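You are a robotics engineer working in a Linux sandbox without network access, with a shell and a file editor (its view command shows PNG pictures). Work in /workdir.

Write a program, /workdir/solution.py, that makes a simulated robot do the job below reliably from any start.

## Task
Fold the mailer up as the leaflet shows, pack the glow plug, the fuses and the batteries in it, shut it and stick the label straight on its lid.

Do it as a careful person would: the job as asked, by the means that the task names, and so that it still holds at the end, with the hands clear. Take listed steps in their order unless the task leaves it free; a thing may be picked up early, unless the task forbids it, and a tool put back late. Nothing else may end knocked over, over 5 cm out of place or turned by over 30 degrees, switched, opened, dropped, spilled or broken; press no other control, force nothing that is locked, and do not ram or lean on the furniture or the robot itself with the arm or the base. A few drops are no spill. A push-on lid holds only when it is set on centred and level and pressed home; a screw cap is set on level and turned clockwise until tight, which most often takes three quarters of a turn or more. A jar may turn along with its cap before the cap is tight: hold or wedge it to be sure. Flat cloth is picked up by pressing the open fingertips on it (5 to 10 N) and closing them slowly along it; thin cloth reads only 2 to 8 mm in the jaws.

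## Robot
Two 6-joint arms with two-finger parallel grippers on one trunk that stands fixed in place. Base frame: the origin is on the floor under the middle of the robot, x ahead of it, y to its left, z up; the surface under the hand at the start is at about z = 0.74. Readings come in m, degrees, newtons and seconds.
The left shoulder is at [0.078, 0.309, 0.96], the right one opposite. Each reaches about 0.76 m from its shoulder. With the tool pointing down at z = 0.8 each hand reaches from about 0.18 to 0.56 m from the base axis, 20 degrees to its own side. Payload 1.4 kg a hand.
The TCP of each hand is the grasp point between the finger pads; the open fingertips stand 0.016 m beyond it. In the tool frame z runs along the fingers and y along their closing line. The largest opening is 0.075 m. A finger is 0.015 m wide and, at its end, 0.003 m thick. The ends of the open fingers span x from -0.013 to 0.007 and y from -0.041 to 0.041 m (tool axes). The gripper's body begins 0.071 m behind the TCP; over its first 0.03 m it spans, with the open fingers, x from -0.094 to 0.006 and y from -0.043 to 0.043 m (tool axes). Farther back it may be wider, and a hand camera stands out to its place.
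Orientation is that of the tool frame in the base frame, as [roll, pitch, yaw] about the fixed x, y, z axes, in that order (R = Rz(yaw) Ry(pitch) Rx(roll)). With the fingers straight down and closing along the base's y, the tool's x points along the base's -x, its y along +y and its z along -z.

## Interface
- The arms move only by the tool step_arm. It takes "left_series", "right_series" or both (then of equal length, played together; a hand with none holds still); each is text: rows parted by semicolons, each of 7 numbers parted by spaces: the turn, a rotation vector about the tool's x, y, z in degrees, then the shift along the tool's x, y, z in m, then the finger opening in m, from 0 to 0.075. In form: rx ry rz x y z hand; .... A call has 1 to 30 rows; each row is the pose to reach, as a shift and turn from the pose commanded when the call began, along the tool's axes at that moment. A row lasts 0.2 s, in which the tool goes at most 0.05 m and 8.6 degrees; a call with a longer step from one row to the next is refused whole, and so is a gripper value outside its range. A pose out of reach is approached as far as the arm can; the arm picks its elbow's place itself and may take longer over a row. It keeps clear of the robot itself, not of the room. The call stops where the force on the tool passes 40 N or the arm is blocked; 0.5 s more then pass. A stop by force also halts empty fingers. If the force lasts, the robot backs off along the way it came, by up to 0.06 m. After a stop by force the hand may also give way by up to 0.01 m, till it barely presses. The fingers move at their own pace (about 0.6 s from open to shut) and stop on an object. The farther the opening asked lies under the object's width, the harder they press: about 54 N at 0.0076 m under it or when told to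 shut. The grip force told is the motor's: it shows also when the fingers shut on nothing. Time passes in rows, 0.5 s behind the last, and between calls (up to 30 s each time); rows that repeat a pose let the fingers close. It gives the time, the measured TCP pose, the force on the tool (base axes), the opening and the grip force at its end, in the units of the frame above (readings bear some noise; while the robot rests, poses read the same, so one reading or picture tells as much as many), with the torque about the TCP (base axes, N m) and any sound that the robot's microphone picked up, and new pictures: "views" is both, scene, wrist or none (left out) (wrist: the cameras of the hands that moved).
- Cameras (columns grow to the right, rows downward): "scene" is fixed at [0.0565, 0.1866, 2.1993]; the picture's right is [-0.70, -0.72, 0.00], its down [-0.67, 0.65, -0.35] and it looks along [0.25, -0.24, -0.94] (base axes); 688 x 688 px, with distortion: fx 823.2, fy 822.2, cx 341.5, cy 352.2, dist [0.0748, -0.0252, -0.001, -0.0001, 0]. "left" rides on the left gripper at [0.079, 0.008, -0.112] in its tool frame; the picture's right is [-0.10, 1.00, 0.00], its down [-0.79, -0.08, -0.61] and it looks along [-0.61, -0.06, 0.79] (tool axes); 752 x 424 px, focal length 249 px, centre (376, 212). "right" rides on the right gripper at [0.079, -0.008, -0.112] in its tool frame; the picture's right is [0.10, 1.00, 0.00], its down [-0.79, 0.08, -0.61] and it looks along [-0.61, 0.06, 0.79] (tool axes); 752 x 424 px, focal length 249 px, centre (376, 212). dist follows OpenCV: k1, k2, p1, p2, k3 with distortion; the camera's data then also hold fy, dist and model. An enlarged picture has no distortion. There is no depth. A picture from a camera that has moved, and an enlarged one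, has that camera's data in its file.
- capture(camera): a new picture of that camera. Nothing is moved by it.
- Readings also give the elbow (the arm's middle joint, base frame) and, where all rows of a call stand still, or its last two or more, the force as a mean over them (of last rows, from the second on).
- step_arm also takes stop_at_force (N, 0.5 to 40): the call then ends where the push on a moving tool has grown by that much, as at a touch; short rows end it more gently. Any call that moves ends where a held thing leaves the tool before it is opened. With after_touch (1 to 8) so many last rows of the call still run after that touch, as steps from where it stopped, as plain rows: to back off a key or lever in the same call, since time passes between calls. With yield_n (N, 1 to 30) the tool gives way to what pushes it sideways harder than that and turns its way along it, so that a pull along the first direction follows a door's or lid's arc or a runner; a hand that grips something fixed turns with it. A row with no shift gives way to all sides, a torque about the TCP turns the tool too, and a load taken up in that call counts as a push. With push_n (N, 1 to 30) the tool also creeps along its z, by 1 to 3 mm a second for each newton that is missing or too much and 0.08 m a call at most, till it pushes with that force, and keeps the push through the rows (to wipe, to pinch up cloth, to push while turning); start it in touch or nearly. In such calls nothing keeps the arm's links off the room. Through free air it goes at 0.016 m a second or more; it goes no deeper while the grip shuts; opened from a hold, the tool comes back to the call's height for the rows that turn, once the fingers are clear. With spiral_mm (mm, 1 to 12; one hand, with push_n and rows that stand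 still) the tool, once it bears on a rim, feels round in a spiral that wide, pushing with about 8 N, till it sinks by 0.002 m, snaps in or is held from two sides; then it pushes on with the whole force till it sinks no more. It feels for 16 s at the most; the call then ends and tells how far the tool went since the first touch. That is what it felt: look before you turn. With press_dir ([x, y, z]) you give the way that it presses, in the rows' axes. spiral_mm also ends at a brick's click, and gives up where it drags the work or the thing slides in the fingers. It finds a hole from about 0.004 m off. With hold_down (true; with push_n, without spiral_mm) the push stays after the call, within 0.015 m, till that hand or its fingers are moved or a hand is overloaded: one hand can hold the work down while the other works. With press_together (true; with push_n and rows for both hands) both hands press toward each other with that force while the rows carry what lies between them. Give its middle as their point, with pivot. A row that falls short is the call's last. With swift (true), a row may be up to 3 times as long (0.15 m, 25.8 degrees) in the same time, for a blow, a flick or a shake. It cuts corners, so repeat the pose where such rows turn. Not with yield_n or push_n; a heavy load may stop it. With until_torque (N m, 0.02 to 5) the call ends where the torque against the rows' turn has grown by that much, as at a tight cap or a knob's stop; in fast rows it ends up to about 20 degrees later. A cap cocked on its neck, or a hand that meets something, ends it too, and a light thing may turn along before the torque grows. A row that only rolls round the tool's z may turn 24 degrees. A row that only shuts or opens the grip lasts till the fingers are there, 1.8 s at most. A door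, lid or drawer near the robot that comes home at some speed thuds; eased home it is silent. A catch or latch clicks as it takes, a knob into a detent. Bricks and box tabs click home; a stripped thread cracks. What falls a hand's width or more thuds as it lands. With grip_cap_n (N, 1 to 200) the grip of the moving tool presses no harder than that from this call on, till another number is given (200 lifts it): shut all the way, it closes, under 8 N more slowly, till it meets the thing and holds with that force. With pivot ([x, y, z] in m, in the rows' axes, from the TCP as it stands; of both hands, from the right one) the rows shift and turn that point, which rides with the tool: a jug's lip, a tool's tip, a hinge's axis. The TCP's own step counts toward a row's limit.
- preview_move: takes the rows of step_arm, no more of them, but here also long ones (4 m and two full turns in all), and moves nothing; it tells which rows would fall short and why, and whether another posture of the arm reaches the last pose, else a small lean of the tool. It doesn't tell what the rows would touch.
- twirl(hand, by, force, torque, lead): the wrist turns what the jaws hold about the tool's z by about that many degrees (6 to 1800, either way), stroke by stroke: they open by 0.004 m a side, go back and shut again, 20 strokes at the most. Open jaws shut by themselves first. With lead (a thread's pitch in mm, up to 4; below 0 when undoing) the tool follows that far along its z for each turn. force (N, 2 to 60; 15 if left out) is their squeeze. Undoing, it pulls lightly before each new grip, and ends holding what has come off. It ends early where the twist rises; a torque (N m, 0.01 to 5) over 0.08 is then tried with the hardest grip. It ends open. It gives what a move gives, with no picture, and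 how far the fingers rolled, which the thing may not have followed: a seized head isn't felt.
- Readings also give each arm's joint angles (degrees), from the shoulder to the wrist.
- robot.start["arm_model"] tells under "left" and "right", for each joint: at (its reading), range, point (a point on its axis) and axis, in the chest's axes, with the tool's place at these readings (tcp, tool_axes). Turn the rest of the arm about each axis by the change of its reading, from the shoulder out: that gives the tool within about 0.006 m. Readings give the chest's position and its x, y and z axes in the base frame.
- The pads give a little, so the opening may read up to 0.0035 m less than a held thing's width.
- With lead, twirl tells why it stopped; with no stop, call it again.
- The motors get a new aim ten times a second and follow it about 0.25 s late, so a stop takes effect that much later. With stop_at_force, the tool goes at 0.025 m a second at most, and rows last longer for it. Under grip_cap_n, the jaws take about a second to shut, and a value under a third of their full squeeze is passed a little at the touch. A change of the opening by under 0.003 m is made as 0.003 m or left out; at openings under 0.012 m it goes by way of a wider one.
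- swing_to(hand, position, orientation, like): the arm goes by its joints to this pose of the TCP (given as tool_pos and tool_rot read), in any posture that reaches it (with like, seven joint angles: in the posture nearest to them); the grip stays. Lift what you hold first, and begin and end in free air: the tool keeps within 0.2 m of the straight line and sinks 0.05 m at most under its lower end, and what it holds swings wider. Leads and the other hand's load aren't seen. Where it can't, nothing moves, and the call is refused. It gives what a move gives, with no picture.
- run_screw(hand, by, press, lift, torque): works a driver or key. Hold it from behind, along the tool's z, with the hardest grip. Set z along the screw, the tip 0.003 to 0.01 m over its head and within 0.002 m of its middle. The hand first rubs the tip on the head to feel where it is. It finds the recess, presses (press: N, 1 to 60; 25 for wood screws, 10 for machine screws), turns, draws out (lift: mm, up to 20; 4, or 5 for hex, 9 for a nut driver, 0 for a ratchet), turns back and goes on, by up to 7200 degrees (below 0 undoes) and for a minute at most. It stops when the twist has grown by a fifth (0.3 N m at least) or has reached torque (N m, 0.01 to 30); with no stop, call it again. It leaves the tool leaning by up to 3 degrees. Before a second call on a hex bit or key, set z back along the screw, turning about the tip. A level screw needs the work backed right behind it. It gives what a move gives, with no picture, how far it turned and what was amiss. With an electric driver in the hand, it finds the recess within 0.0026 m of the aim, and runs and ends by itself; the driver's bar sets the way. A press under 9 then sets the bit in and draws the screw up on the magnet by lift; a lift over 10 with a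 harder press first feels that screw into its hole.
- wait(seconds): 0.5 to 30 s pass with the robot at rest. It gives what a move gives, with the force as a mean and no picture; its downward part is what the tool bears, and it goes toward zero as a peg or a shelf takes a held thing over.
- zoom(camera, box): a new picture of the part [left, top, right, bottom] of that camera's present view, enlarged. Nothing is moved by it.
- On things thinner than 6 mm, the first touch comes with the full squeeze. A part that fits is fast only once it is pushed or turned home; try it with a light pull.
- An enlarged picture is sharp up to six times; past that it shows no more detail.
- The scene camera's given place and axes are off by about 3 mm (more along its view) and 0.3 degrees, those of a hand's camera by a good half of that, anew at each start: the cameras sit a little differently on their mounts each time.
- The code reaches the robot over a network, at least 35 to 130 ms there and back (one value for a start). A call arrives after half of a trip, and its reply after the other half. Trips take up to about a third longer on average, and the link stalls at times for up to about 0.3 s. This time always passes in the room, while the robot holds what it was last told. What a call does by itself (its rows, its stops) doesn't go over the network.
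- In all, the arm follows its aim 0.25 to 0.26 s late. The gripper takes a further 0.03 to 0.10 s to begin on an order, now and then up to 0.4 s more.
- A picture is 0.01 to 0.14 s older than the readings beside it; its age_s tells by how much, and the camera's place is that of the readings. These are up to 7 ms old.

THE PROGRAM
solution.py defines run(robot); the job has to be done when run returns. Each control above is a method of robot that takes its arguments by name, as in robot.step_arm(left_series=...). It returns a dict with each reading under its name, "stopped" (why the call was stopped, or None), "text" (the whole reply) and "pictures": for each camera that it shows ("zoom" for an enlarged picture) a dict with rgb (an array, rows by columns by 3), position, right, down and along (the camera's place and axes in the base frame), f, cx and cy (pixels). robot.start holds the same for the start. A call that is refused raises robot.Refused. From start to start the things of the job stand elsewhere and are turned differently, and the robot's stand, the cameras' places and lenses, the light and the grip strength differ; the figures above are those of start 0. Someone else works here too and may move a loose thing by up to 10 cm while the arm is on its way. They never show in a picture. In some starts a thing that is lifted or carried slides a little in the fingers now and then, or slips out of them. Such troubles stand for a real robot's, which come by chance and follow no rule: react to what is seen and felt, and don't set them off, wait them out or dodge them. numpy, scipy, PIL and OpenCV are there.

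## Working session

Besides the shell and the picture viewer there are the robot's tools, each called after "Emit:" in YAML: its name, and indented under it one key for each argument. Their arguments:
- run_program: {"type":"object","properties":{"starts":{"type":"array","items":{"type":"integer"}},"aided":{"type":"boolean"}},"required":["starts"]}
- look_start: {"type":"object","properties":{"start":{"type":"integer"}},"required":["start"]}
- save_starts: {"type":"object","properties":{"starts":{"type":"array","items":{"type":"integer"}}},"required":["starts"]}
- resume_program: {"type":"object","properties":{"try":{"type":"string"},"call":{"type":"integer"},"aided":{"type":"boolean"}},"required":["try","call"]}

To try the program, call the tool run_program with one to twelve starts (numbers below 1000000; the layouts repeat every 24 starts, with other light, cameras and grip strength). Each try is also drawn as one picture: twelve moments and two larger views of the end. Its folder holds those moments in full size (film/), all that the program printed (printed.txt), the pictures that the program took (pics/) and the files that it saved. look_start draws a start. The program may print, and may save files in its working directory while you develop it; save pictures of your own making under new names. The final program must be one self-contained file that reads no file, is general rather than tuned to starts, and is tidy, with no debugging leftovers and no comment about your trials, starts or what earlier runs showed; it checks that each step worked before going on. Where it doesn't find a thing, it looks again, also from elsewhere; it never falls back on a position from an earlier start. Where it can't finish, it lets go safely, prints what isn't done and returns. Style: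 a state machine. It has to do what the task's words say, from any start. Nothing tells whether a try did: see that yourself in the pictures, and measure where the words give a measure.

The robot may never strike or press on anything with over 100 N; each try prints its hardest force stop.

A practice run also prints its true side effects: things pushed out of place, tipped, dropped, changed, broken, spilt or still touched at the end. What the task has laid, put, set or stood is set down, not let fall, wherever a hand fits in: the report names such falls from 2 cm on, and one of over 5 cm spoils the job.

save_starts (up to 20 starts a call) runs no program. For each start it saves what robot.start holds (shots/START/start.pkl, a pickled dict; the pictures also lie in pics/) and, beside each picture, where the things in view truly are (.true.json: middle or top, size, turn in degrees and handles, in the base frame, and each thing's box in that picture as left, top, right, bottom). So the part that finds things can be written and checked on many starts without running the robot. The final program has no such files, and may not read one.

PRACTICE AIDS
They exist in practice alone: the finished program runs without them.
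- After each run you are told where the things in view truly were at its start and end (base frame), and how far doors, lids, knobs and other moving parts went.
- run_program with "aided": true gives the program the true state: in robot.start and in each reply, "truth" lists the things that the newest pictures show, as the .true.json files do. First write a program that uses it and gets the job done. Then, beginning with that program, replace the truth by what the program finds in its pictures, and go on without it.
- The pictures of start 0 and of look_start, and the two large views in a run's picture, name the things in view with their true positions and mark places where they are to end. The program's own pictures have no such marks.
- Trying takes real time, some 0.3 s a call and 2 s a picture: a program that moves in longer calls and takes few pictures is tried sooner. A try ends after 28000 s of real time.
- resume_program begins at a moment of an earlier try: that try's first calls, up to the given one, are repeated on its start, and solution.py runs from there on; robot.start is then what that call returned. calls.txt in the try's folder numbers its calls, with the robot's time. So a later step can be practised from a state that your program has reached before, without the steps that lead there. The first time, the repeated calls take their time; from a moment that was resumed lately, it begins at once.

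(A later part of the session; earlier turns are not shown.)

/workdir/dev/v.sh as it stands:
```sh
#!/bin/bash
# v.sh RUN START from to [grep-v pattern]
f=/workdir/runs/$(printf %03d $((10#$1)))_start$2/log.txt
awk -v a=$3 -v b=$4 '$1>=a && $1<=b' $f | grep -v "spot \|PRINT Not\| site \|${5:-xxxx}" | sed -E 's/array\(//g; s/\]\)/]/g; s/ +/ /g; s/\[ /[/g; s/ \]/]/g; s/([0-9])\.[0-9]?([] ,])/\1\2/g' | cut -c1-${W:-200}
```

```bash
cd /workdir && for s in 81 82 84 85 86; do echo == $s; grep -A14 "touch front" runs/080_start$s/log.txt | grep "stroke\|!hands\|-- raise" | sed -E 's/ +/ /g; s/\[ /[/g; s/ \]/]/g; s/([0-9])\.[0-9]?([] ,])/\1\2/g' | cut -c1-130; done; grep -n "!hands" -B12 -A6 dev/over.py | head -60
```

```text
== 81
396 stroke 66/60 off 3 push 5 out 0 r [-36 -77 39] aim [-35 -81 35] F [-0 -4 -3] | fr=68 ba=72 @423,79,-1 t0
396 !hands 23 row 3/4
398 stroke 98/100 off 2 push 4 out -0 r [-36 -54 42] aim [-35 -52 41] F [-3 -5 1] | fr=100 ba=72 @423,79,-1 t0
398 !hands 11 row 2/3
399 stroke 124/125 off 5 push 4 out -0 r [-37 -33 38] aim [-35 -35 34] F [-2 -5 3] | fr=126 ba=72 @423,79,-1 t0
399 !hands 18 row 0/2
400 stroke 135/142 off 4 push 4 out -1 r [-36 -27 32] aim [-35 -26 26] F [-4 -7 7] | fr=137 ba=72 RF=-4 LF=-4 @423,79,-1 t0
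401 stroke 136/142 off 4 push 5 out -2 r [-36 -26 32] aim [-35 -26 26] F [-2 -5 7] | fr=138 ba=72 RF=-7 LF=-7 @423,79,-1 t0
402 stroke 137/142 off 4 push 6 out -3 r [-36 -25 31] aim [-35 -26 26] F [-3 -5 8] | fr=139 ba=72 RF=-8 LF=-8 @423,79,-1 t0
403 stroke 139/142 off 4 push 7 out -3 r [-35 -25 30] aim [-35 -26 26] F [-4 -6 9] | fr=140 ba=72 RF=-11 LF=-11 @423,79,-1 t0
406 !hands 12 row 0/8
413 -- raise_walls | fr=81(82) @420,81,-2 @423,79,-1 t0 c306
== 82
444 stroke 59/60 off 1 push 5 out 0 r [-35 -81 34] aim [-35 -81 35] F [-0 -5 -2] | fr=54 ba=73 @411,62,1 t0
444 !hands 23 row 3/4
445 stroke 97/100 off 1 push 5 out 0 r [-35 -55 40] aim [-35 -52 41] F [-4 -6 1] | fr=92 ba=73 @411,62,1 t0
445 !hands 9 row 2/3
447 stroke 123/125 off 5 push 5 out 0 r [-38 -39 32] aim [-35 -35 34] F [-3 -6 4] | fr=119 ba=73 @411,62,1 t0
447 !hands 7 row 0/2
448 stroke 139/142 off 5 push 6 out 1 r [-38 -30 26] aim [-35 -26 26] F [-4 -8 7] | fr=136 ba=73 @411,62,1 t0
448 !hands 8 row 0/1
448 stroke 139/142 off 5 push 6 out 1 r [-38 -30 25] aim [-35 -26 26] F [-3 -8 6] | fr=137 ba=73 RF=-4 LF=-4 @411,62,1 t0
448 !hands 5 row 0/1
449 stroke 140/142 off 5 push 6 out 2 r [-38 -29 25] aim [-35 -26 26] F [-2 -9 6] | fr=137 ba=73 RF=-4 LF=-4 @411,62,1 t0
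453 !hands 15 row 0/8
== 84
498 stroke 60/60 off 2 push 5 out 0 r [-36 -80 34] aim [-35 -81 35] F [-0 -5 -3] | fr=55 ba=73 @406,56,-1 t0
500 stroke 97/100 off 2 push 5 out 0 r [-36 -55 39] aim [-35 -52 41] F [-3 -7 1] | fr=92 ba=73 @406,56,-1 t0
500 !hands 17 row 1/3
501 stroke 125/125 off 3 push 5 out 0 r [-38 -35 34] aim [-35 -35 34] F [-3 -6 3] | fr=123 ba=73 @406,56,-1 t0
501 !hands 20 row 0/2
502 stroke 137/142 off 3 push 5 out 0 r [-38 -28 29] aim [-35 -26 26] F [-5 -8 6] | fr=136 ba=73 RF=-2 LF=-2 @406,56,-1 t0
503 stroke 138/142 off 3 push 6 out 0 r [-38 -27 28] aim [-35 -26 26] F [-3 -7 7] | fr=138 ba=73 RF=-6 LF=-6 @406,56,-1 t0
504 stroke 139/142 off 3 push 6 out 0 r [-38 -27 28] aim [-35 -26 26] F [-2 -6 7] | fr=138 ba=73 RF=-7 LF=-7 @406,56,-1 t0
514 -- raise_walls | fr=80(80) fl=13(19) LB=13(-0) @411,61,0 @406,56,-1 t0 c372
== 85
520 stroke 59/60 off 2 push 5 out 0 r [-36 -81 34] aim [-35 -81 35] F [-0 -5 -3] | fr=55 ba=73 @396,55,-5 t0
520 !hands 20 row 3/4
521 stroke 98/100 off 3 push 5 out -0 r [-37 -54 40] aim [-35 -52 41] F [-2 -5 2] | fr=95 ba=73 @396,55,-5 t0
521 !hands 12 row 1/3
523 stroke 124/125 off 5 push 5 out 0 r [-38 -37 32] aim [-35 -35 34] F [-3 -6 3] | fr=124 ba=73 @396,55,-5 t0
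523 !hands 12 row 0/2
524 stroke 136/142 off 4 push 5 out 0 r [-38 -31 28] aim [-35 -26 26] F [-3 -10 8] | fr=137 ba=73 RF=-3 LF=-3 @396,55,-5 t0
524 !hands 13 row 0/1
524 stroke 137/142 off 5 push 6 out 1 r [-38 -31 27] aim [-35 -26 26] F [-3 -9 8] | fr=138 ba=73 RF=-7 LF=-7 @396,55,-5 t0
524 !hands 10 row 0/1
525 stroke 138/142 off 4 push 7 out 1 r [-38 -30 27] aim [-35 -26 26] F [-2 -9 7] | fr=139 ba=73 RF=-9 LF=-9 @396,55,-5 t0
525 !hands 8 row 0/1
526 stroke 138/142 off 4 push 7 out 2 r [-38 -30 26] aim [-35 -26 26] F [-2 -11 7] | fr=140 ba=73 RF=-10 LF=-10 @396,55,-5 t0
== 86
515 stroke 60/60 off 13 push 5 out 0 r [-47 -82 38] aim [-35 -81 35] F [-0 -6 -2] | fr=56 ba=73 @404,91,-5 t0
516 stroke 96/100 off 13 push 5 out -0 r [-47 -55 44] aim [-35 -52 41] F [-2 -6 2] | fr=94 ba=73 @404,91,-5 t0
517 stroke 97/125 off 29 push 5 out -1 r [-51 -57 17] aim [-35 -35 34] F [-3 -11 4] | fr=90 ba=73 @404,91,-5 t0
518 stroke 102/142 off 38 push 7 out 0 r [-52 -57 7] aim [-35 -26 26] F [-5 -15 9] | fr=69 ba=73 @404,91,-5 t0
537 -- raise_walls | fr=47(48) @417,92,-5 @404,91,-5 t0 c403
554 !hands 19 row 4/5
556 stroke 103/100 off 12 push 5 out 0 r [-43 -49 49] aim [-35 -52 41] F [-2 -5 1] | fr=104 ba=73 @404,91,-5 t0
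556 !hands 22 row 0/3
557 stroke 118/125 off 10 push 4 out -1 r [-43 -43 32] aim [-35 -35 34] F [-2 -6 4] | fr=121 ba=73 @404,91,-5 t0
557 !hands 21 row 0/2
558 stroke 130/142 off 10 push 5 out 0 r [-43 -36 27] aim [-35 -26 26] F [-3 -9 7] | fr=136 ba=73 @404,91,-5 t0
558 !hands 20 row 0/1
559 stroke 132/142 off 11 push 7 out 1 r [-44 -35 27] aim [-35 -26 26] F [-2 -11 8] | fr=137 ba=73 RF=-5 LF=-5 @404,91,-5 t0
559 !hands 15 row 0/1
560 stroke 132/142 off 11 push 8 out 2 r [-43 -35 27] aim [-35 -26 26] F [-2 -12 7] | fr=139 ba=73 RF=-8 LF=-8 @404,91,-5 t0
560 !hands 10 row 0/1
561 stroke 133/142 off 11 push 10 out 3 r [-44 -34 26] aim [-35 -26 26] F [-2 -13 8] | fr=140 ba=73 RF=-10 LF=-10 @404,91,-5 t0
97-    for p in paths: p.dwell(n - len(p.rows))
98-    for i in range(n):
99-        H = {a.name: apply(a.forward(a.aim), hull(a.opening)) for a in self.arms.values()}
100-        for p in paths:
101-            H[p.arm.name] = X = p.arm.body(p.arm.forward(p.rows[i][0]), hull(p.rows[i][2]))
102-            body = X[np.r_[hull(p.rows[i][2])[:, 2] < -45, [True] * len(WRIST_POINTS)]]; d, name = card_gap(apply(inv(w.mailer.M), body), w.mailer.angles)
103-            worst[1] = min(worst[1], (d, i, p.arm.name[0] + ':' + name), (body[:, 2].min(), i, 'table'))
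104-            worst[2] = min(worst[2], (shelf_distance(X), i))
105-        H = {a.name: a.body(a.command, hull(a.opening)) for a in self.arms.values()}
106-        for p in paths:
107-            q, f = p.rows[i][:2]; H[p.arm.name] = p.arm.body(p.arm.forward(q - p.arm.offset + (SERVO_GIVE + GEAR_GIVE) * p.arm.torques(q, f)), hull(p.rows[i][2]))
108-        worst[0] = min(worst[0], (cKDTree(H['left']).query(H['right'])[0].min(), i))
109:    if worst[0][0] < 24: LOG('   !hands %.0f row %d/%d' % (*worst[0], n))
110-    if worst[1][0] < 1 and __import__('sys')._getframe(1).f_code.co_name not in ('haul', 'squeeze', 'draw_down'): LOG('   !card %.0f row %d %s' % worst[1], n)
111-    if worst[2][0] < 10: LOG('   !shelf %.0f row %d' % worst[2])
112-    if not DEV.trace: return _play(self, *paths, **options)
113-    first, step = DEV.trace; DEV.trace = 0; first = first % n
114-    cuts = sorted({0, n, *range(first, n, step)})
115-    for a, b in zip(cuts, cuts[1:]):
```

```bash
cd /workdir && W=170 dev/v.sh 80 86 145 602 "see\|tracks\|landed\|hauling\|hauled\|stroke\|dwell" | head -70
```

```text
151 prise l [-34 247 5] aim [-35 244 1] F [0 -0 25] w 64 | @401,76,-4 t0
158 prised l [-34 230 20] aim [-34 240 26] F [-0 1 19] w 42 | fl=4 @401,76,-4 t0
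171 -- raise_walls | @410,72,-5 @401,77,-4 t0 c133
190 prise l [-35 244 5] aim [-35 244 1] F [0 1 22] w 65 | fl=3 @401,79,-5 t0
198 prised l [-34 230 18] aim [-35 239 26] F [-2 -0 19] w 38 | fl=4 @401,79,-5 t0
210 -- raise_walls | @410,73,-5 @401,79,-5 t0 c162
229 prise l [-32 245 5] aim [-35 244 1] F [1 3 23] w 65 | fl=4 @401,81,-5 t0
237 prised l [-32 230 19] aim [-32 239 25] F [-0 1 18] w 41 | fl=7 @401,82,-5 t0
249 -- raise_walls | @409,78,-5 @401,83,-5 t0 c191
265 prise l [-35 244 5] aim [-35 244 1] F [-1 2 26] w 65 | fl=7 @401,85,-5 t0
273 prised l [-35 237 23] aim [-35 239 25] F [-0 1 21] w 60 | fl=49 @401,85,-5 t0
285 -- raise_walls | fl=20(22) @409,77,-5 @402,79,-5 t0 c215
305 STOPPED stopped in row 1 (left hand): the force on the tool passed its limit at 40 N (the readings are from after the stop); the commanded pose is now the measured on
305 TROUBLE raise_walls stopped in row 1 (left hand): the force on the tool passed its limit at 40 N (the readings are from after the stop); the commanded pose is now the
305 -- raise_walls > recover | @409,77,-5 @402,80,-5 t0 c232
317 RESYNC left 1 [-1 3 6]
325 -- recover | @409,77,-5 @401,81,-5 t0 c250
342 STOPPED stopped in row 1 (left hand): the force on the tool passed its limit at 40 N (the readings are from after the stop); the commanded pose is now the measured on
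342 TROUBLE raise_walls stopped in row 1 (left hand): the force on the tool passed its limit at 40 N (the readings are from after the stop); the commanded pose is now the
342 -- raise_walls > recover | @409,77,-5 @402,81,-5 t0 c266
352 RESYNC left 1 [-0 -0 2]
354 -- recover | @409,78,-5 @402,82,-5 t0 c278
369 STOPPED stopped in row 1 (left hand): the force on the tool passed its limit at 40 N (the readings are from after the stop); the commanded pose is now the measured on
369 TROUBLE raise_walls stopped in row 1 (left hand): the force on the tool passed its limit at 40 N (the readings are from after the stop); the commanded pose is now the
369 -- raise_walls > recover | @408,79,-5 @402,81,-5 t0 c290
381 RESYNC left 1 [-1 1 -0]
388 -- recover | @408,79,-5 @402,82,-5 t0 c308
402 prise l [-34 -83 5] aim [-35 -82 1] F [1 0 24] w 63 | @402,82,-5 t0
410 prised l [-32 -72 18] aim [-34 -77 26] F [2 -1 14] w 40 | fr=12 @402,85,-5 t0
424 -- raise_walls | fr=9(12) @409,84,-5 @402,87,-5 t0 c331
444 prise l [-34 -81 5] aim [-35 -82 1] F [-0 -0 25] w 63 | fr=13 @402,85,-5 t0
452 prised l [-33 -77 20] aim [-34 -77 22] F [1 -3 18] w 57 | fr=43 @403,87,-5 t0
466 -- raise_walls | fr=16(18) @410,86,-6 @404,90,-5 t0 c360
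477 hold r [-9 -34 6] aim [0 -35 5] F [-0 -4 18] | fr=18 fl=22 @404,90,-5 t0
480 touch back [-0 5 2] F [2 4 2]
499 -- raise_walls | ba=73(73) fl=24(23) Lou=-2(-0) Lwi=6(0) @414,93,-5 @404,91,-5 t0 c379
510 hold l [-38 15 5] aim [-35 13 3] F [1 3 24] | fr=18 ba=73 @404,91,-5 t0
513 touch front [-11 1 5] F [-3 -2 1]
537 -- raise_walls | fr=47(48) @417,92,-5 @404,91,-5 t0 c403
552 hold l [-39 14 6] aim [-35 13 3] F [-1 6 22] | fr=48 ba=73 @404,91,-5 t0
554 touch front [-9 2 8] F [-2 -3 2]
554 !hands 19 row 4/5
556 !hands 22 row 0/3
557 !hands 21 row 0/2
558 !hands 20 row 0/1
559 !hands 15 row 0/1
560 !hands 10 row 0/1
570 -- raise_walls | fr=81(82) @418,92,-5 @404,91,-5 t0 c424
570 move [417 92] -4 -> [420 160] -90.0
589 pinched l [-19 -60 31] aim [-18 -61 32] F [1 -1 4] w 2 | fr=81 ba=72 @404,91,-5 t0
601 -- move_mailer | fr=78(80) fl=38 @421,167,-90 @409,167,-90 t0 c442
```

```bash
cd /workdir && ls runs/080_start83 | head -20; sed -n 1,96p dev/over.py; sed -n 116,150p dev/over.py; awk '$2>=570 && $2<=577' runs/080_start83/calls.txt | cut -c1-300 | head; head -3 runs/080_start83/calls.txt | cut -c1-200
```

```text
calls.txt
film
film.png
fit
log.txt
obs
pics
printed.txt
solution.py
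state_83_1184_take_stock94.pkl
state_83_1518_take_stock121.pkl
state_83_157_take_stock15.pkl
state_83_1835_take_stock147.pkl
state_83_2087_take_stock166.pkl
state_83_2382_take_stock189.pkl
state_83_2736_take_stock213.pkl
state_83_3085_take_stock237.pkl
state_83_3458_take_stock261.pkl
state_83_3879_take_stock290.pkl
state_83_408_take_stock33.pkl


# ======== DEV OVERLAY
import os, io, time, pickle, base64, zlib, traceback
np.set_printoptions(precision=1, suppress=True, linewidth=200)
DEV = type('D', (), {})()
DEV.log = None; DEV.n = 0; DEV.t = 0; DEV.truth = {}; DEV.live = {}; DEV.k = 0; DEV.worker = None; DEV.trace = 0; DEV.pics = True; DEV.more = 0; DEV.keys = set(); DEV.keyed = 0
def LOG(*a):
    if DEV.log is None: DEV.log = open('log.txt', 'w')
    __import__('builtins').print('%5.1f' % DEV.t, *[('%.1f' % x if isinstance(x, (float, np.floating)) else x) for x in a], file=DEV.log, flush=True)
def start_number():
    import re
    return int(re.findall(r'start(\d+)', os.getcwd())[-1])
def variant(): return start_number() // 24
def short(n): return ''.join(w[0].upper() if w in ('left', 'right') else w[:2] for w in n.split()).replace('frea', 'F').replace('baea', 'B')
TN = {'front': 'front wall', 'back': 'back wall', 'lid': 'lid', 'flap': 'tuck flap'}
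for _s in ('left ', 'right '):
    TN.update({_s + 'front ear': _s + 'front ear', _s + 'back ear': _s + 'back ear', _s + 'outer': _s + 'outer wall', _s + 'top': _s + 'wall top', _s + 'inner': _s + 'inner wall', _s + 'wing': _s + 'lid wing'})
def true_angles(): return {n: DEV.live['mailer ' + TN[n]]['now'] for n in PANELS[1:] if 'mailer ' + TN[n] in DEV.live}
def fmt(a, lim=1.9): return ' '.join('%s=%.0f' % (short(n), v) for n, v in a.items() if abs(v) > lim)
def true_place():
    m = DEV.live.get('mailer')
    return '' if m is None else '@%.0f,%.0f,%.0f t%.0f' % (m['centre'][0] * 1000, m['centre'][1] * 1000, m['yaw'], m['tilt'])
class Proxy:
    def __init__(s, r): s.r = r; s.start = r.start; s.Refused = r.Refused; s.note(r.start)
    def note(s, x):
        DEV.t = x.get('t', DEV.t)
        if x.get('truth') is not None:
            DEV.live = {t['name']: t for t in x['truth']}; DEV.truth.update(DEV.live)
    def __getattr__(s, n):
        def f(**k):
            t0 = DEV.t; x = getattr(s.r, n)(**k); DEV.n += 1; s.note(x)
            if x.get('stopped'): LOG('STOPPED', x['stopped'])
            new = set(x) - DEV.keys; DEV.keys |= new
            DEV.keyed = 1
            for line in x.get('text', '').split('\n') if n in ('step_arm', 'swing_to') else ():
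                if line.strip() and not line.startswith(('t:', 'left_', 'right_', 'chest', 'stopped')) and 'joints allow' not in line and 'stops so far' not in line  and (getattr(DEV, 'alltext', 0) or not re.match(r'(played|ran|all) ', line)): LOG('TEXT', line.replace('out of reach, approached as far as the arm can', 'OOR')[:200], *(['rows', max(len(str(v).split(';')) for v in k.values()), 'in', DEV.t - t0] if 'reach' in line else []))
            if new and DEV.n > 1 and getattr(DEV, 'alltext', 0): LOG('KEYS', {k: x[k] for k in new if k not in ('text', 'pictures', 'truth') and not k.startswith(('left_', 'right_'))})
            return x
        return f
def hull(opening):
    P = [finger_points(opening)[::7]]; w = 46 + opening * .32
    P.append([(x, y, z) for x in np.linspace(-95, 5, 9) for y in np.linspace(-w, w, 8) for z in (-87, -106)])
    P.append([(-45 + 30 * cos(a), 30 * sin(a), z) for a in range(0, 360, 30) for z in range(-110, -240, -15)])
    P.append([(x, y, z) for x in range(0, 101, 14) for y in (-22, 0, 22) for z in (-124, -150)])
    return np.vstack(P)
def card_gap(X, angles):
    best = (999, '')
    for n, F in panel_frames(angles).items():
        Y = apply(inv(F), X); d = np.hypot(np.maximum(outside(OUTLINE[n], Y), 0), Y[:, 2]).min() - HALF
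        best = min(best, (d, n))
    return best
def REP(tag, *arms):
    w = DEV.worker; o = []
    for a in arms:
        o += [a.name[0], w.where(a)[:3, 3], 'aim', (inv(w.mailer.M) @ a.forward(a.aim))[:3, 3], 'F', w.mailer.M[:3, :3].T @ a.felt] + (['w', a.width] if a.width > 1 else [])
    LOG(tag, *o, '|', fmt(true_angles()), true_place())
def TRUE(arm):
    w = DEV.worker; k = w.mailer; p = w.rig.picture(arm.name); A = {**k.angles, **true_angles()}
    C = inv(k.M) @ k.camera(p); mount = inv(arm.forward(arm.angles)) @ p.pose @ pose(k.x[k.MOUNTS[arm.name]])
    g = EdgeFit([View(p, C)], np.diag([8, 8, 8, 3, 3, 3]) ** 2, A, {}, np.zeros(6), [30, 20, 12, 8, 5, 3, 3])
    LOG('      true', (g.views[0].nudged(g.x) @ inv(mount))[:3, 3], g.x[3:6], g.matched, g.missed, fmt(true_angles()))
def TC(*names):
    m = DEV.live.get('mailer') or DEV.truth['mailer']; M = flat_pose(m['centre'][0] * 1000, m['centre'][1] * 1000, m['yaw'])
    for n in names:
        t = DEV.live.get(n); c = None if t is None else np.array(t['centre']) * 1000 - UP * 740
        LOG('  truly', n, *([] if t is None else [c, 'in mailer', apply(inv(M), c), wrap(t['yaw'] - m['yaw']), 'tilt', t['tilt']]))
def SNAP(r=170, p=None):
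    w = DEV.worker
    if not DEV.pics: return
    pic = DEV.scene; p = w.mailer.M[:3, 3] + UP * 40 if p is None else p
    u = pic.pixels(p, pic.pose); r = r * pic.focal[0] / np.linalg.norm(p - pic.pose[:3, 3])
    w.rig.robot.zoom(camera='scene', box=[int(max(0, u[0] - r)), int(max(0, u[1] - r)), int(min(688, u[0] + r)), int(min(688, u[1] + r))])
_observe = Tracker.observe
def observe(self, *pictures):
    if not getattr(DEV, 'dry', 0):
        os.makedirs('obs', exist_ok=True); b = io.BytesIO()
        Pk(b).dump((self, [({k: getattr(p, k) for k in ('camera', 'focal', 'centre', 'distortion', 'pose')}, cv2.imencode('.png', p.rgb)[1]) for p in pictures], DEV.live))
        open('obs/%03d.pkl' % (DEV.k + 1), 'wb').write(b.getvalue())
    before = self.x[24:27].copy(); A = dict(self.angles); t0 = time.time(); ok = _observe(self, *pictures); f = self.last_fit; DEV.k += 1
    for p in pictures:
        if p.camera == 'scene': DEV.scene = Picture.__new__(Picture); DEV.scene.__dict__ = {k: getattr(p, k) for k in ('pose', 'focal', 'centre', 'distortion')}
    T = true_angles(); d = self.x[24:27] - before
    LOG('  see%d' % DEV.k, ''.join(p.camera[0] for p in pictures), 'ok' if ok else 'FAIL', '%d/%d' % (f.matched, f.missed), 'd%.0f,%.0f,%.0f' % tuple(d), *([f.x[:f.n], time.time() - t0] if DEV.more else []),
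        *['%s=%.0f(%s)' % (short(n), f.angles[n], '%.0f' % T[n] if n in T else '') for n in A if abs(f.angles[n] - A[n]) > 2 or abs(f.angles[n] - T.get(n, f.angles[n])) > 3])
    os.makedirs('fit', exist_ok=True); cv2.imwrite('fit/%03d.jpg' % DEV.k, drawfit(pictures, f))
    return ok
def drawfit(pictures, f):
    I = [p.rgb[..., ::-1].copy() for p in pictures]
    for u, g, s, h, n in zip(*f.marks): cv2.circle(I[n], tuple(np.round(u).astype(int).tolist()), 1, ((0, 255, 0) if s else (255, 200, 0)) if g else ((128, 128, 128) if h else (0, 0, 255) if s else (255, 0, 255)), -1)
    return np.hstack([cv2.resize(i, (i.shape[1] * I[0].shape[0] // i.shape[0], I[0].shape[0])) for i in I])
Tracker.observe = observe
_play = Rig.play
def play(self, *paths, **options):
    from scipy.spatial import cKDTree
    w = DEV.worker; n = max(len(p.rows) for p in paths); worst = [(999, 0), (999, 0, ''), (999, 0)]
        part = []
        for p in paths:
            q = Path(p.arm); q.rows = p.rows[a:b]; part.append(q)
        _play(self, *part, **options); REP('    r%d' % b, *[p.arm for p in paths])
        if getattr(DEV, 'cam', 0): TRUE(self.arms[DEV.cam])
Rig.play = play
class Pk(pickle.Pickler):
    def persistent_id(s, o):
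        if isinstance(o, type) and globals().get(o.__name__) is o and o.__name__ != 'Rotation': return ('c', o.__name__)
        if isinstance(o, Proxy): return ('robot',)
        if type(o).__name__ == 'EdgeFit': return ('none',)
class Un(pickle.Unpickler):
    def persistent_load(s, p): return globals()[p[1]] if p[0] == 'c' else DEV.robot if p[0] == 'robot' else None
def SAVE(name):
    b = io.BytesIO(); Pk(b).dump((name, DEV.worker, DEV.n, DEV.k, DEV.scene.__dict__, DEV.truth))
    open('state_%d_%d_%s.pkl' % (start_number(), round(DEV.t * 10), name), 'wb').write(b.getvalue())
STATES = {}
def begin(robot, make):
    """returns (worker, name of the saved state or None)"""
    DEV.robot = Proxy(robot)
    if DEV.t > 0.5:
        key = min((k for k in STATES if k[0] == start_number()), key=lambda k: abs(k[1] - DEV.t * 10))
        name, DEV.worker, DEV.n, DEV.k, sc, tr = Un(io.BytesIO(zlib.decompress(base64.b64decode(STATES[key])))).load()
        DEV.scene = Picture.__new__(Picture); DEV.scene.__dict__ = sc; DEV.truth = {**tr, **DEV.truth}; LOG('resumed', key, name)
        for k, v in make(DEV.robot).__dict__.items() if 'arm_model' in robot.start else (): DEV.worker.__dict__.setdefault(k, v)
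        DEV.worker.rig.__dict__.setdefault('clicks', 0); DEV.worker.rig.resting = True; w = DEV.worker
        if not hasattr(w, 'things'): w.cartons, w.label = goods(), Label(); w.things = w.cartons + [w.label]
        for a in w.rig.arms.values(): a.__dict__.setdefault('shape', HAND_POINTS)
        return DEV.worker, name
    DEV.worker = make(DEV.robot)
    return DEV.worker, None
def print(*a): LOG('PRINT', *a)
def run(robot):
    try: experiment(robot)
    except Exception: LOG('TRACE', [(f.name, f.lineno) for f in traceback.extract_tb(__import__('sys').exc_info()[2])], traceback.format_exc().strip().split('\n')[-1])
421 570.8 s step_arm
422 572.3 s step_arm
423 573.8 s step_arm
424 575.1 s step_arm
425 576.3 s step_arm
1 3.5 s swing_to
2 4.5 s wait
3 5.6 s wait
```

```bash
cd /workdir && cat dev/x10.py dev/mk.py; ls runs/080_start83 | grep "413\|394"; ls runs/080_start86 | grep "379\|215"; W=170 dev/v.sh 80 86 285 306; W=170 dev/v.sh 80 86 806 995 "tracks\|landed\|hauling\|hauled" | head -50
```

```text
_step=Job.step
def step(self,state):
    n=DEV.n;t=time.time();A=dict(self.angles);new=_step(self,state)
    if DEV.n>n or getattr(DEV,'dry',0) and state!='take_stock' and time.time()-t>1:
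        DEV.states=getattr(DEV,'states',0)+1;M=self.mailer.M;T=true_angles()
        LOG('--',state,*(['>',new] if new!='take_stock' else []),'|',*['%s=%.0f%s'%(short(k),v,'(%.0f)'%T[k] if k in T else '') for k,v in self.angles.items() if abs(v-A[k])>3 or abs(v-T.get(k,v))>6],'@%.0f,%.0f,%.0f'%(M[0,3],M[1,3],bearing(M[:3,0])),*([true_place()] if T else []),'c%d'%(DEV.n+DEV.snap))
        if not getattr(DEV,'dry',0):
            if DEV.snap: SNAP(230)
            SAVE('%s%d'%(new,DEV.n))
    return 'done' if new in DEV.stop else new
Job.step=step;DEV.stop=();DEV.snap=True
def experiment(robot):
    w,name=begin(robot,Job)
    if name: Job.survey=lambda self:name.rstrip('0123456789')
    w.run()
_follow=Worker.follow
def follow(self,arm,bend,start,goal):
    p=_follow(self,arm,bend,start,goal)
    if goal<=100: TRUE(arm);DEV.trace=(1,1);DEV.cam=arm.name;DEV.more=0
    return p
Worker.follow=follow
def make(self,move):
    self.fold(move);return 'done'
Job.make=make
# usage: mk.py exp.py [run:statename ...]   builds solution.py from src + overlay + exp, embedding saved states
import sys,glob,zlib,base64,os
s=''.join(open(f).read() for f in sorted(glob.glob('/workdir/src/*.py')))
if len(sys.argv)>1:
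    s+=open('/workdir/dev/over.py').read()+open('/workdir/dev/'+sys.argv[1]).read()
    for a in sys.argv[2:]:
        r,n=a.split(':')
        for f in sorted(glob.glob('/workdir/runs/%s_*/state_%s*_%s.pkl'%(r.split('@')[0].zfill(3),''.join(r.split('@')[1:]),n))):
            _,st,t,_=os.path.basename(f).split('_',3);d=os.path.dirname(f)
            s+='STATES[(%s,%s)]=%r\n'%(st,t,base64.b64encode(zlib.compress(open(f,'rb').read())))
            print(os.path.basename(d),os.path.basename(f))
else: s=''.join(l for l in s.splitlines(True) if not l.strip().startswith(('LOG(','REP(')))
open('/workdir/solution.py','w').write(s);compile(s,'solution.py','exec')
state_83_4133_take_stock313.pkl
state_83_5231_take_stock394.pkl
state_83_5565_take_stock413.pkl
state_86_2852_take_stock215.pkl
state_86_4992_take_stock379.pkl
285 see21 lr ok 538/98 d-0,-0,0 fl=20(22)
285 -- raise_walls | fl=20(22) @409,77,-5 @402,79,-5 t0 c215
294 see22 lr ok 465/58 d-0,-0,-0
305 STOPPED stopped in row 1 (left hand): the force on the tool passed its limit at 40 N (the readings are from after the stop); the commanded pose is now the measured on
305 TROUBLE raise_walls stopped in row 1 (left hand): the force on the tool passed its limit at 40 N (the readings are from after the stop); the commanded pose is now the
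305 -- raise_walls > recover | @409,77,-5 @402,80,-5 t0 c232
806 see56 lr ok 691/48 d-0,1,0 ba=55(55) li=-2()
806 -- fold_ears | LB=83(84) @418,80,-90 @408,82,-89 t0 c576
812 see57 lr ok 825/95 d-1,0,-0
816 hold r [41 -19 5] aim [35 -2 6] F [3 0 21] | fr=71 ba=55 RF=83 RB=80 @408,82,-89 t0
819 touch left front ear [-1 1 1] F [0 -2 2]
821 stroke 59/60 off 6 push 1 out 0 l [-113 -49 34] aim [-116 -44 34] F [-1 -2 -1] | fr=85 ba=55 RF=83 RB=80 LF=49 LB=84 @408,82,-89 t0
822 stroke 100/100 off 1 push 1 out 1 l [-90 -35 37] aim [-90 -34 37] F [-1 2 -0] | fr=85 ba=55 RF=83 RB=80 LF=96 LB=84 @408,82,-89 t0
823 stroke 122/125 off 2 push 1 out 1 l [-80 -37 37] aim [-78 -35 37] F [-2 2 -0] | fr=85 ba=55 RF=83 RB=80 LF=135 LB=84 @408,82,-89 t0
825 stroke 162/150 off 3 push 1 out 1 l [-62 -45 36] aim [-67 -40 35] F [-0 3 0] | fr=71 ba=55 RF=83 RB=80 LF=157 LB=84 @408,82,-89 t0
828 dwell l [-61 -44 36] aim [-67 -40 35] F [-0 2 -0] | fr=71 ba=55 RF=83 RB=80 LF=156 LB=84 @408,82,-89 t0
835 see58 lr ok 862/63 d-0,0,0
835 -- fold_ears | LF=88(89) @418,80,-90 @409,82,-89 t0 c596
842 see59 lr ok 880/110 d1,1,1 fl=24() LB=82(84)
846 hold l [-36 -10 6] aim [-35 -2 6] F [-7 -2 18] | fr=70 ba=55 RF=83 LF=89 LB=84 @409,82,-89 t0
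848 touch right outer [2 -17 0] F [10 -4 0]
851 stroke 23/17 off 12 push 2 out 0 r [145 -11 76] aim [161 -6 75] F [0 -1 -1] w 44 | fr=70 ba=55 RF=83 RB=80 LF=89 LB=84 @409,81,-89 t0
857 see60 lr ok 854/72 d2,-1,0 fr=69(70) Rou=-0(1) Rto=7(-1) Rin=-7(-1)
864 see61 lr ok 443/44 d-0,-1,-0 Rto=6(-1) Rin=-8(-1)
864 -- roll_sides | fr=68 Rto=6(-1) Rin=-8(-1) @420,79,-89 @410,80,-89 t0 c617
874 see62 lr ok 861/120 d-0,0,-0 Rto=6(-1) Rin=-8(-1)
878 hold l [-31 -6 5] aim [-35 -2 6] F [-6 -2 14] | fr=70 ba=57 RF=83 LF=89 LB=84 @412,75,-89 t0
881 touch right outer [8 -16 -0] F [11 -3 1]
883 stroke 23/17 off 14 push 2 out 0 r [148 -12 74] aim [165 -6 74] F [1 -0 -1] w 44 | fr=70 ba=57 RF=83 RB=80 LF=89 LB=84 @413,72,-89 t0
889 see63 lr ok 857/74 d3,-6,0 Rou=-1(0) Rto=14(-0) Rin=-13(-0)
896 see64 lr ok 436/50 d-0,-1,0 Rto=13(-0) Rin=-14(-0)
896 -- roll_sides | Rto=13(-0) Rin=-14(-0) @423,73,-89 @413,71,-89 t0 c637
905 see65 lr ok 840/117 d-0,-0,0 Rto=13(-0) Rin=-13(-0)
909 hold l [-32 -8 6] aim [-35 -2 6] F [-5 -1 16] | fr=70 ba=58 RF=83 LF=89 LB=84 @415,66,-89 t0
911 touch right outer [6 -16 -1] F [10 -4 0]
914 stroke 24/17 off 12 push 2 out 0 r [147 -12 76] aim [164 -6 74] F [0 -1 -2] w 44 | fr=70 ba=58 RF=83 RB=80 LF=89 LB=84 @415,65,-88 t0
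920 see66 lr ok 851/77 d3,-5,0 Rou=-2(1) Rto=21(-0) Rin=-19(-0)
927 see67 lr ok 433/52 d-0,-2,0 Rto=19(-0) Rin=-20(-0)
927 -- roll_sides | Rto=19(-0) Rin=-20(-0) @425,66,-88 @415,64,-88 t0 c658
936 see68 lr ok 860/119 d-0,-0,-0 Rto=19(-0) Rin=-18(-0)
940 hold l [-33 -8 6] aim [-35 -2 6] F [-6 -1 13] | fr=70 ba=58 RF=83 LF=89 LB=84 @417,59,-88 t0
943 touch right outer [3 -12 -2] F [11 -4 1]
946 stroke 23/17 off 12 push 2 out 0 r [145 -11 75] aim [161 -6 74] F [0 -0 -1] w 44 | fr=70 ba=59 RF=83 RB=80 Rto=4 LF=89 LB=84 @417,57,-88 t0
951 see69 lr ok 860/76 d3,-5,0 Rou=-2(0) Rto=28(4) Rin=-24(-2)
959 see70 lr ok 433/46 d-0,-2,0 Rto=26(4) Rin=-25(-2)
959 -- roll_sides | Rto=26(4) Rin=-25(-2) @427,60,-88 @417,57,-88 t0 c679
968 see71 lr ok 844/131 d-0,-0,-0 Rto=25(4) Rin=-23(-2)
972 hold l [-36 -9 6] aim [-35 -2 6] F [-7 -2 19] | fr=70 ba=59 RF=83 Rto=4 LF=89 LB=84 @418,55,-88 t0
974 touch right outer [3 -12 -0] F [11 -5 2]
977 stroke 24/17 off 15 push 2 out 0 r [140 -13 77] aim [158 -6 77] F [0 -0 -2] w 44 | fr=70 ba=59 RF=83 RB=80 Rto=4 LF=89 LB=84 @418,52,-88 t0
983 see72 lr ok 883/70 d2,-4,0 Rou=-1() Rto=9(4) Rin=-5(-1)
990 see73 lr ok 483/38 d-0,-1,0 fl=40() Rto=6(4) Rin=-7(-1)
990 -- roll_sides | fl=40 Rto=6(4) Rin=-7(-1) @429,54,-88 @419,51,-88 t0 c700
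990 PRINT Stopped: bending the right outer to 17 degrees: it does not succeed
```

```bash
cd /workdir && sed -i 's/if goal<=100: TRUE(arm);DEV.trace=(1,1);DEV.cam=arm.name;DEV.more=0/if 100<=goal<=125: DEV.trace=(1,1);DEV.more=0/' dev/x10.py && python3 dev/mk.py x10.py 80@83:take_stock413; W=170 dev/v.sh 80 85 1100 1180 | head -30; sed -n 1,110p src/45_goods.py
```

```text
080_start83 state_83_5565_take_stock413.pkl
1102 hauling lag [3] l [164 -64 33] aim [167 -63 32] F [-2 -2 0] w 2 | fr=90 ba=89 RF=90 Rto=80 Rin=99 LF=90 LB=90 Lou=90 Lto=80 Lin=99 @421,5,-89 t0
1106 see69 lr ok 327/36 d-2,2,1 Rto=88(80) Lto=88(80) Lin=92(99)
1106 -- move_mailer | Rto=88(80) Lto=88(80) Lin=92(99) @422,-1,-90 @421,5,-89 t0 c775
1139 TROUBLE pack the glow plug cannot be found
1139 -- pack > recover | Rto=88(80) Rin=92(99) @422,-1,-90 @421,5,-89 t0 c806
1150 see70 lr ok 311/42 d-1,2,0 Rto=88(80) Lto=88(80) Lin=92(99)
1177 TROUBLE recover the glow plug cannot be found
1177 -- recover > recover | Rto=88(80) Rin=92(99) @421,1,-90 @421,5,-89 t0 c842


# ---------------------------------------------------------------- handling the cartons and the label

GENTLE = 12     # the grip on a carton
OVERVIEW = pose([0, -25, 95], attitude(180, (180, 12), (-90, 16)))
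VIEWPOINTS = [(330, 330, 180), (450, 220, 170), (430, 430, 200), (330, 120, 160), (300, 440, 130)]


def peeling(style):
    """The poses, in the label's frame, from which a hand looks at it twice, in which it takes it, and that peel it off."""
    camera, lean, tilt = style
    G = pose([0, -29, 0], attitude(camera, (0, lean), (-90, tilt)))
    looks = [shifted(G, UP * up - G[:3, 2] * back) for back, up in ((60, 25), (35, 5))]
    return looks + [shifted(G, v) for v in ([0, 0, 0], [0, 0, 15], [0, -8, 35], [0, -33, 60], [0, -53, 90])]


def laying(style):
    """The poses that lay the label on the lid, far end first."""
    return [pose([10, 44 - 71 * cos(slope), LID + 1 + 71 * sin(slope)], attitude(style[0], (0, style[1]), (-90, tilt)))
            for slope, tilt in ((49, 45), (35, 48), (20, 50), (4, 52))]


def on_label(x, y):
    return standing(attitude(180, (180, 50)), x, y, LID)


BESIDE_LABEL = standing(leaning(25, 30, 1), 70, 0, LID)


class Packer(Worker):
    """Handles the cartons, with the left hand, and the label, with the right one. Their poses are in the base frame."""

    def __init__(self, robot):
        super().__init__(robot)
        self.load = None        # the carton in the left hand, and the pose in which it was taken

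    def spot(self, thing, picture):
        """Notes where a picture just taken shows a thing, and tells whether it does."""
        C = self.mailer.camera(picture)
        T = thing.sight(picture, C)
        LOG('  spot', thing.name, picture.camera, None if T is None else (T[:3, 3], round(bearing(T[:3, 0]))))
        if T is None or not (180 < T[0, 3] < 850 and abs(T[1, 3]) < 680) or picture.camera != 'scene' and gap(C, T)[0] > 600:
            return False
        thing.T = T @ flat_pose(0, 0, 180) if thing is not self.label and thing.T is not None and T[:3, 0] @ thing.T[:3, 0] < 0 else T
        return True

    def find(self, *things):
        """Seeks things from one viewpoint after another."""
        missing = list(things)
        for viewpoint in [None] + VIEWPOINTS:
            arms = [arm for arm in self.hand.values() if any((thing is self.label) == (arm is self.right) for thing in missing)]
            for arm in arms if viewpoint else []:
                x, y, camera = viewpoint
                self.go((arm, pose([x, y * arm.side, 230], attitude(camera * arm.side, (180, 30)))), height=120)
            for camera in ['scene'] + [arm.name for arm in arms]:
                picture = self.rig.picture(camera)
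                missing = [thing for thing in missing if not self.spot(thing, picture)]
                if not missing:
                    return
        raise Trouble('the %s cannot be found' % missing[0].name)

    def close_in(self, arm, thing, T, opening, height=100):
        """Takes a hand to a pose near a thing and looks at it from there. Tells whether it lies where it was thought to."""
        before = thing.T
        self.go((arm, T), height=height)
        self.rig.play(Path(arm).grip(opening).dwell(3 if opening else 1))
        if not self.spot(thing, self.rig.picture(arm.name)):
            self.rig.play(self.up(arm, height))
            self.find(thing)
            return False
        return gap(before, thing.T)[0] < 35 and gap(before, thing.T)[1] < 15

    def dragging(self, carton, way):
        """The poses in which shut fingers can drag a carton along a way, or None."""
        arm = self.left
        home = bearing(arm.points[0] - way[0][:3, 3])
        for lean in (15, 0, 30, 42, 54):
            for camera in (0, 50, -50, 95, -95):
                R = attitude(home + camera, (home, lean))
                poses = [standing(R, *T[:2, 3], carton.size[2]) for T in way]
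                keys = [raised(poses[0], 80), *poses[::3], poses[-1], raised(poses[-1], 80)]
                if (all(arm.posture(T) is not None and shelf_distance(arm.body(T)) > 30 for T in keys)
                        and self.clearance(arm, keys, UPPER_POINTS, carton) > 14):
                    return poses
        return None

    def drag(self, carton, poses):
        """Slides a carton over the table with a fingertip that passes these poses."""
        arm, before = self.left, carton.T
        if not self.close_in(arm, carton, raised(poses[0], 75), 0):
            return
        poses = [shifted(T, (carton.T - before)[:3, 3] * [1, 1, 0]) for T in poses]
        self.land((arm, poses))
        start = arm.true_pose()
        self.haul((arm, poses), down=DRAG)
        carton.T = shifted(carton.T, (arm.true_pose() - start)[:3, 3] * [1, 1, 0])
        LOG('dragged', carton.T[:3, 3], arm.true_pose()[2, 3])
        self.lift_off(arm)
        if not self.spot(carton, self.rig.picture(arm.name)):
            self.find(carton)

    def carton_grasp(self, carton, T):
        """The best grasp, in its own frame, on a carton that has this pose; or None if there is none."""
        arm, found = self.left, []
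        fingers = np.vstack([finger_points(carton.size[1] + 22)[::3], HAND_POINTS])
        for lean in carton.leans:
            for camera in (0, 180):
                G = standing(attitude(camera, (camera, lean)), 0, 0, 4 - carton.height)
                poses = [shifted(T @ G, UP * z) for z in (0, 40, 90)]
```

Emit:
resume_program:
  try: "080_start83"
  call: 413
  aided: true

```text
start 83: the program ran to its end; ended at 591 s after 25 calls; force stops 0; side effects: none; picture: runs/081_start83/film.png
truly, at the start (base frame, m): mailer middle [0.456, 0.106, 0.741], turned -151.0 degrees; glow plug middle [0.379, 0.293, 0.749], turned 85.0 degrees; mailer inside top [0.458, 0.103, 0.743], turned -151.0 degrees; fuses middle [0.295, 0.378, 0.748], turned 121.0 degrees; batteries middle [0.543, 0.336, 0.748], turned 151.0 degrees; label middle [0.394, -0.347, 0.815], turned -105.0 degrees; mailer right inner wall middle [0.293, 0.016, 0.741], turned to 0.0 degrees (shut 90.0, open 0.0); mailer right wall top middle [0.321, 0.032, 0.741], turned to 0.0 degrees (shut 90.0, open 0.0); mailer right outer wall middle [0.349, 0.047, 0.741], turned to -0.0 degrees (shut 90.0, open 0.0); mailer right back ear middle [0.396, -0.023, 0.741], turned to 0.0 degrees (shut 90.0, open 0.0); mailer right front ear middle [0.315, 0.125, 0.741], turned to -0.0 degrees (shut 90.0, open 0.0); mailer front wall middle [0.415, 0.181, 0.741], turned to 0.0 degrees (shut 90.0, open 0.0); mailer right lid wing middle [0.448, -0.093, 0.741], turned to 0.0 degrees (shut 90.0, open 0.0); mailer back wall middle [0.498, 0.031, 0.741], turned to -0.0 degrees (shut 90.0, open 0.0); mailer left front ear middle [0.516, 0.235, 0.741], turned to -0.0 degrees (shut 90.0, open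 0.0); mailer lid middle [0.538, -0.042, 0.741], turned to -0.0 degrees (shut 90.0, open 0.0)
truly, at the end (base frame, m): mailer middle [0.428, 0.123, 0.741], turned -4.0 degrees; glow plug middle [0.427, 0.525, 0.749], turned 86.0 degrees; mailer inside top [0.428, 0.127, 0.743], turned -4.0 degrees; fuses middle [0.33, 0.503, 0.748], turned 122.0 degrees; batteries middle [0.548, 0.43, 0.748], turned 152.0 degrees; label middle [0.394, -0.347, 0.815], turned -105.0 degrees; mailer lid middle [0.434, 0.213, 0.849], turned to 1.2 degrees (shut 90.0, open 0.0); mailer back wall middle [0.432, 0.188, 0.769], turned to 72.2 degrees (shut 90.0, open 0.0); mailer left lid wing middle [0.331, 0.22, 0.85], turned to 0.1 degrees (shut 90.0, open 0.0); mailer front wall middle [0.423, 0.05, 0.765], turned to 54.5 degrees (shut 90.0, open 0.0); mailer left back ear middle [0.318, 0.196, 0.768], turned to 0.0 degrees (shut 90.0, open 0.0); mailer tuck flap middle [0.435, 0.227, 0.927], turned to 19.8 degrees (shut 90.0, open 0.0); mailer left front ear middle [0.308, 0.059, 0.764], turned to 0.0 degrees (shut 90.0, open 0.0); mailer left outer wall middle [0.306, 0.132, 0.742], turned to 0.1 degrees (shut 90.0, open 0.0); mailer right lid wing middle [0.537, 0.206, 0.85], turned to 0.1 degrees (shut 90.0, open 0.0); mailer left wall top middle [0.273, 0.134, 0.742], turned to -0.1 degrees (shut 90.0, open 0.0)
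truly, parts that move: mailer right inner wall turns from 90 (shut) to 0 (open) degrees: 0 at the start, 0 to 0.1 on the way, 0 at the end; mailer right wall top turns from 90 (shut) to 0 (open) degrees: 0 at the start, 0 to 0 on the way, -0 at the end; mailer right outer wall turns from 90 (shut) to 0 (open) degrees: -0 at the start, -0 to 0.3 on the way, 0.1 at the end; mailer right back ear turns from 90 (shut) to 0 (open) degrees: 0 at the start, 0 to 0.1 on the way, -0 at the end; mailer right front ear turns from 90 (shut) to 0 (open) degrees: -0 at the start, -1.1 to 0.4 on the way, -0.4 at the end; mailer front wall turns from 90 (shut) to 0 (open) degrees: 0 at the start, 0 to 104.5 on the way, 54.5 at the end; mailer right lid wing turns from 90 (shut) to 0 (open) degrees: 0 at the start, 0 to 0.1 on the way, 0.1 at the end; mailer back wall turns from 90 (shut) to 0 (open) degrees: -0 at the start, -1.2 to 133.1 on the way, 72.2 at the end
```

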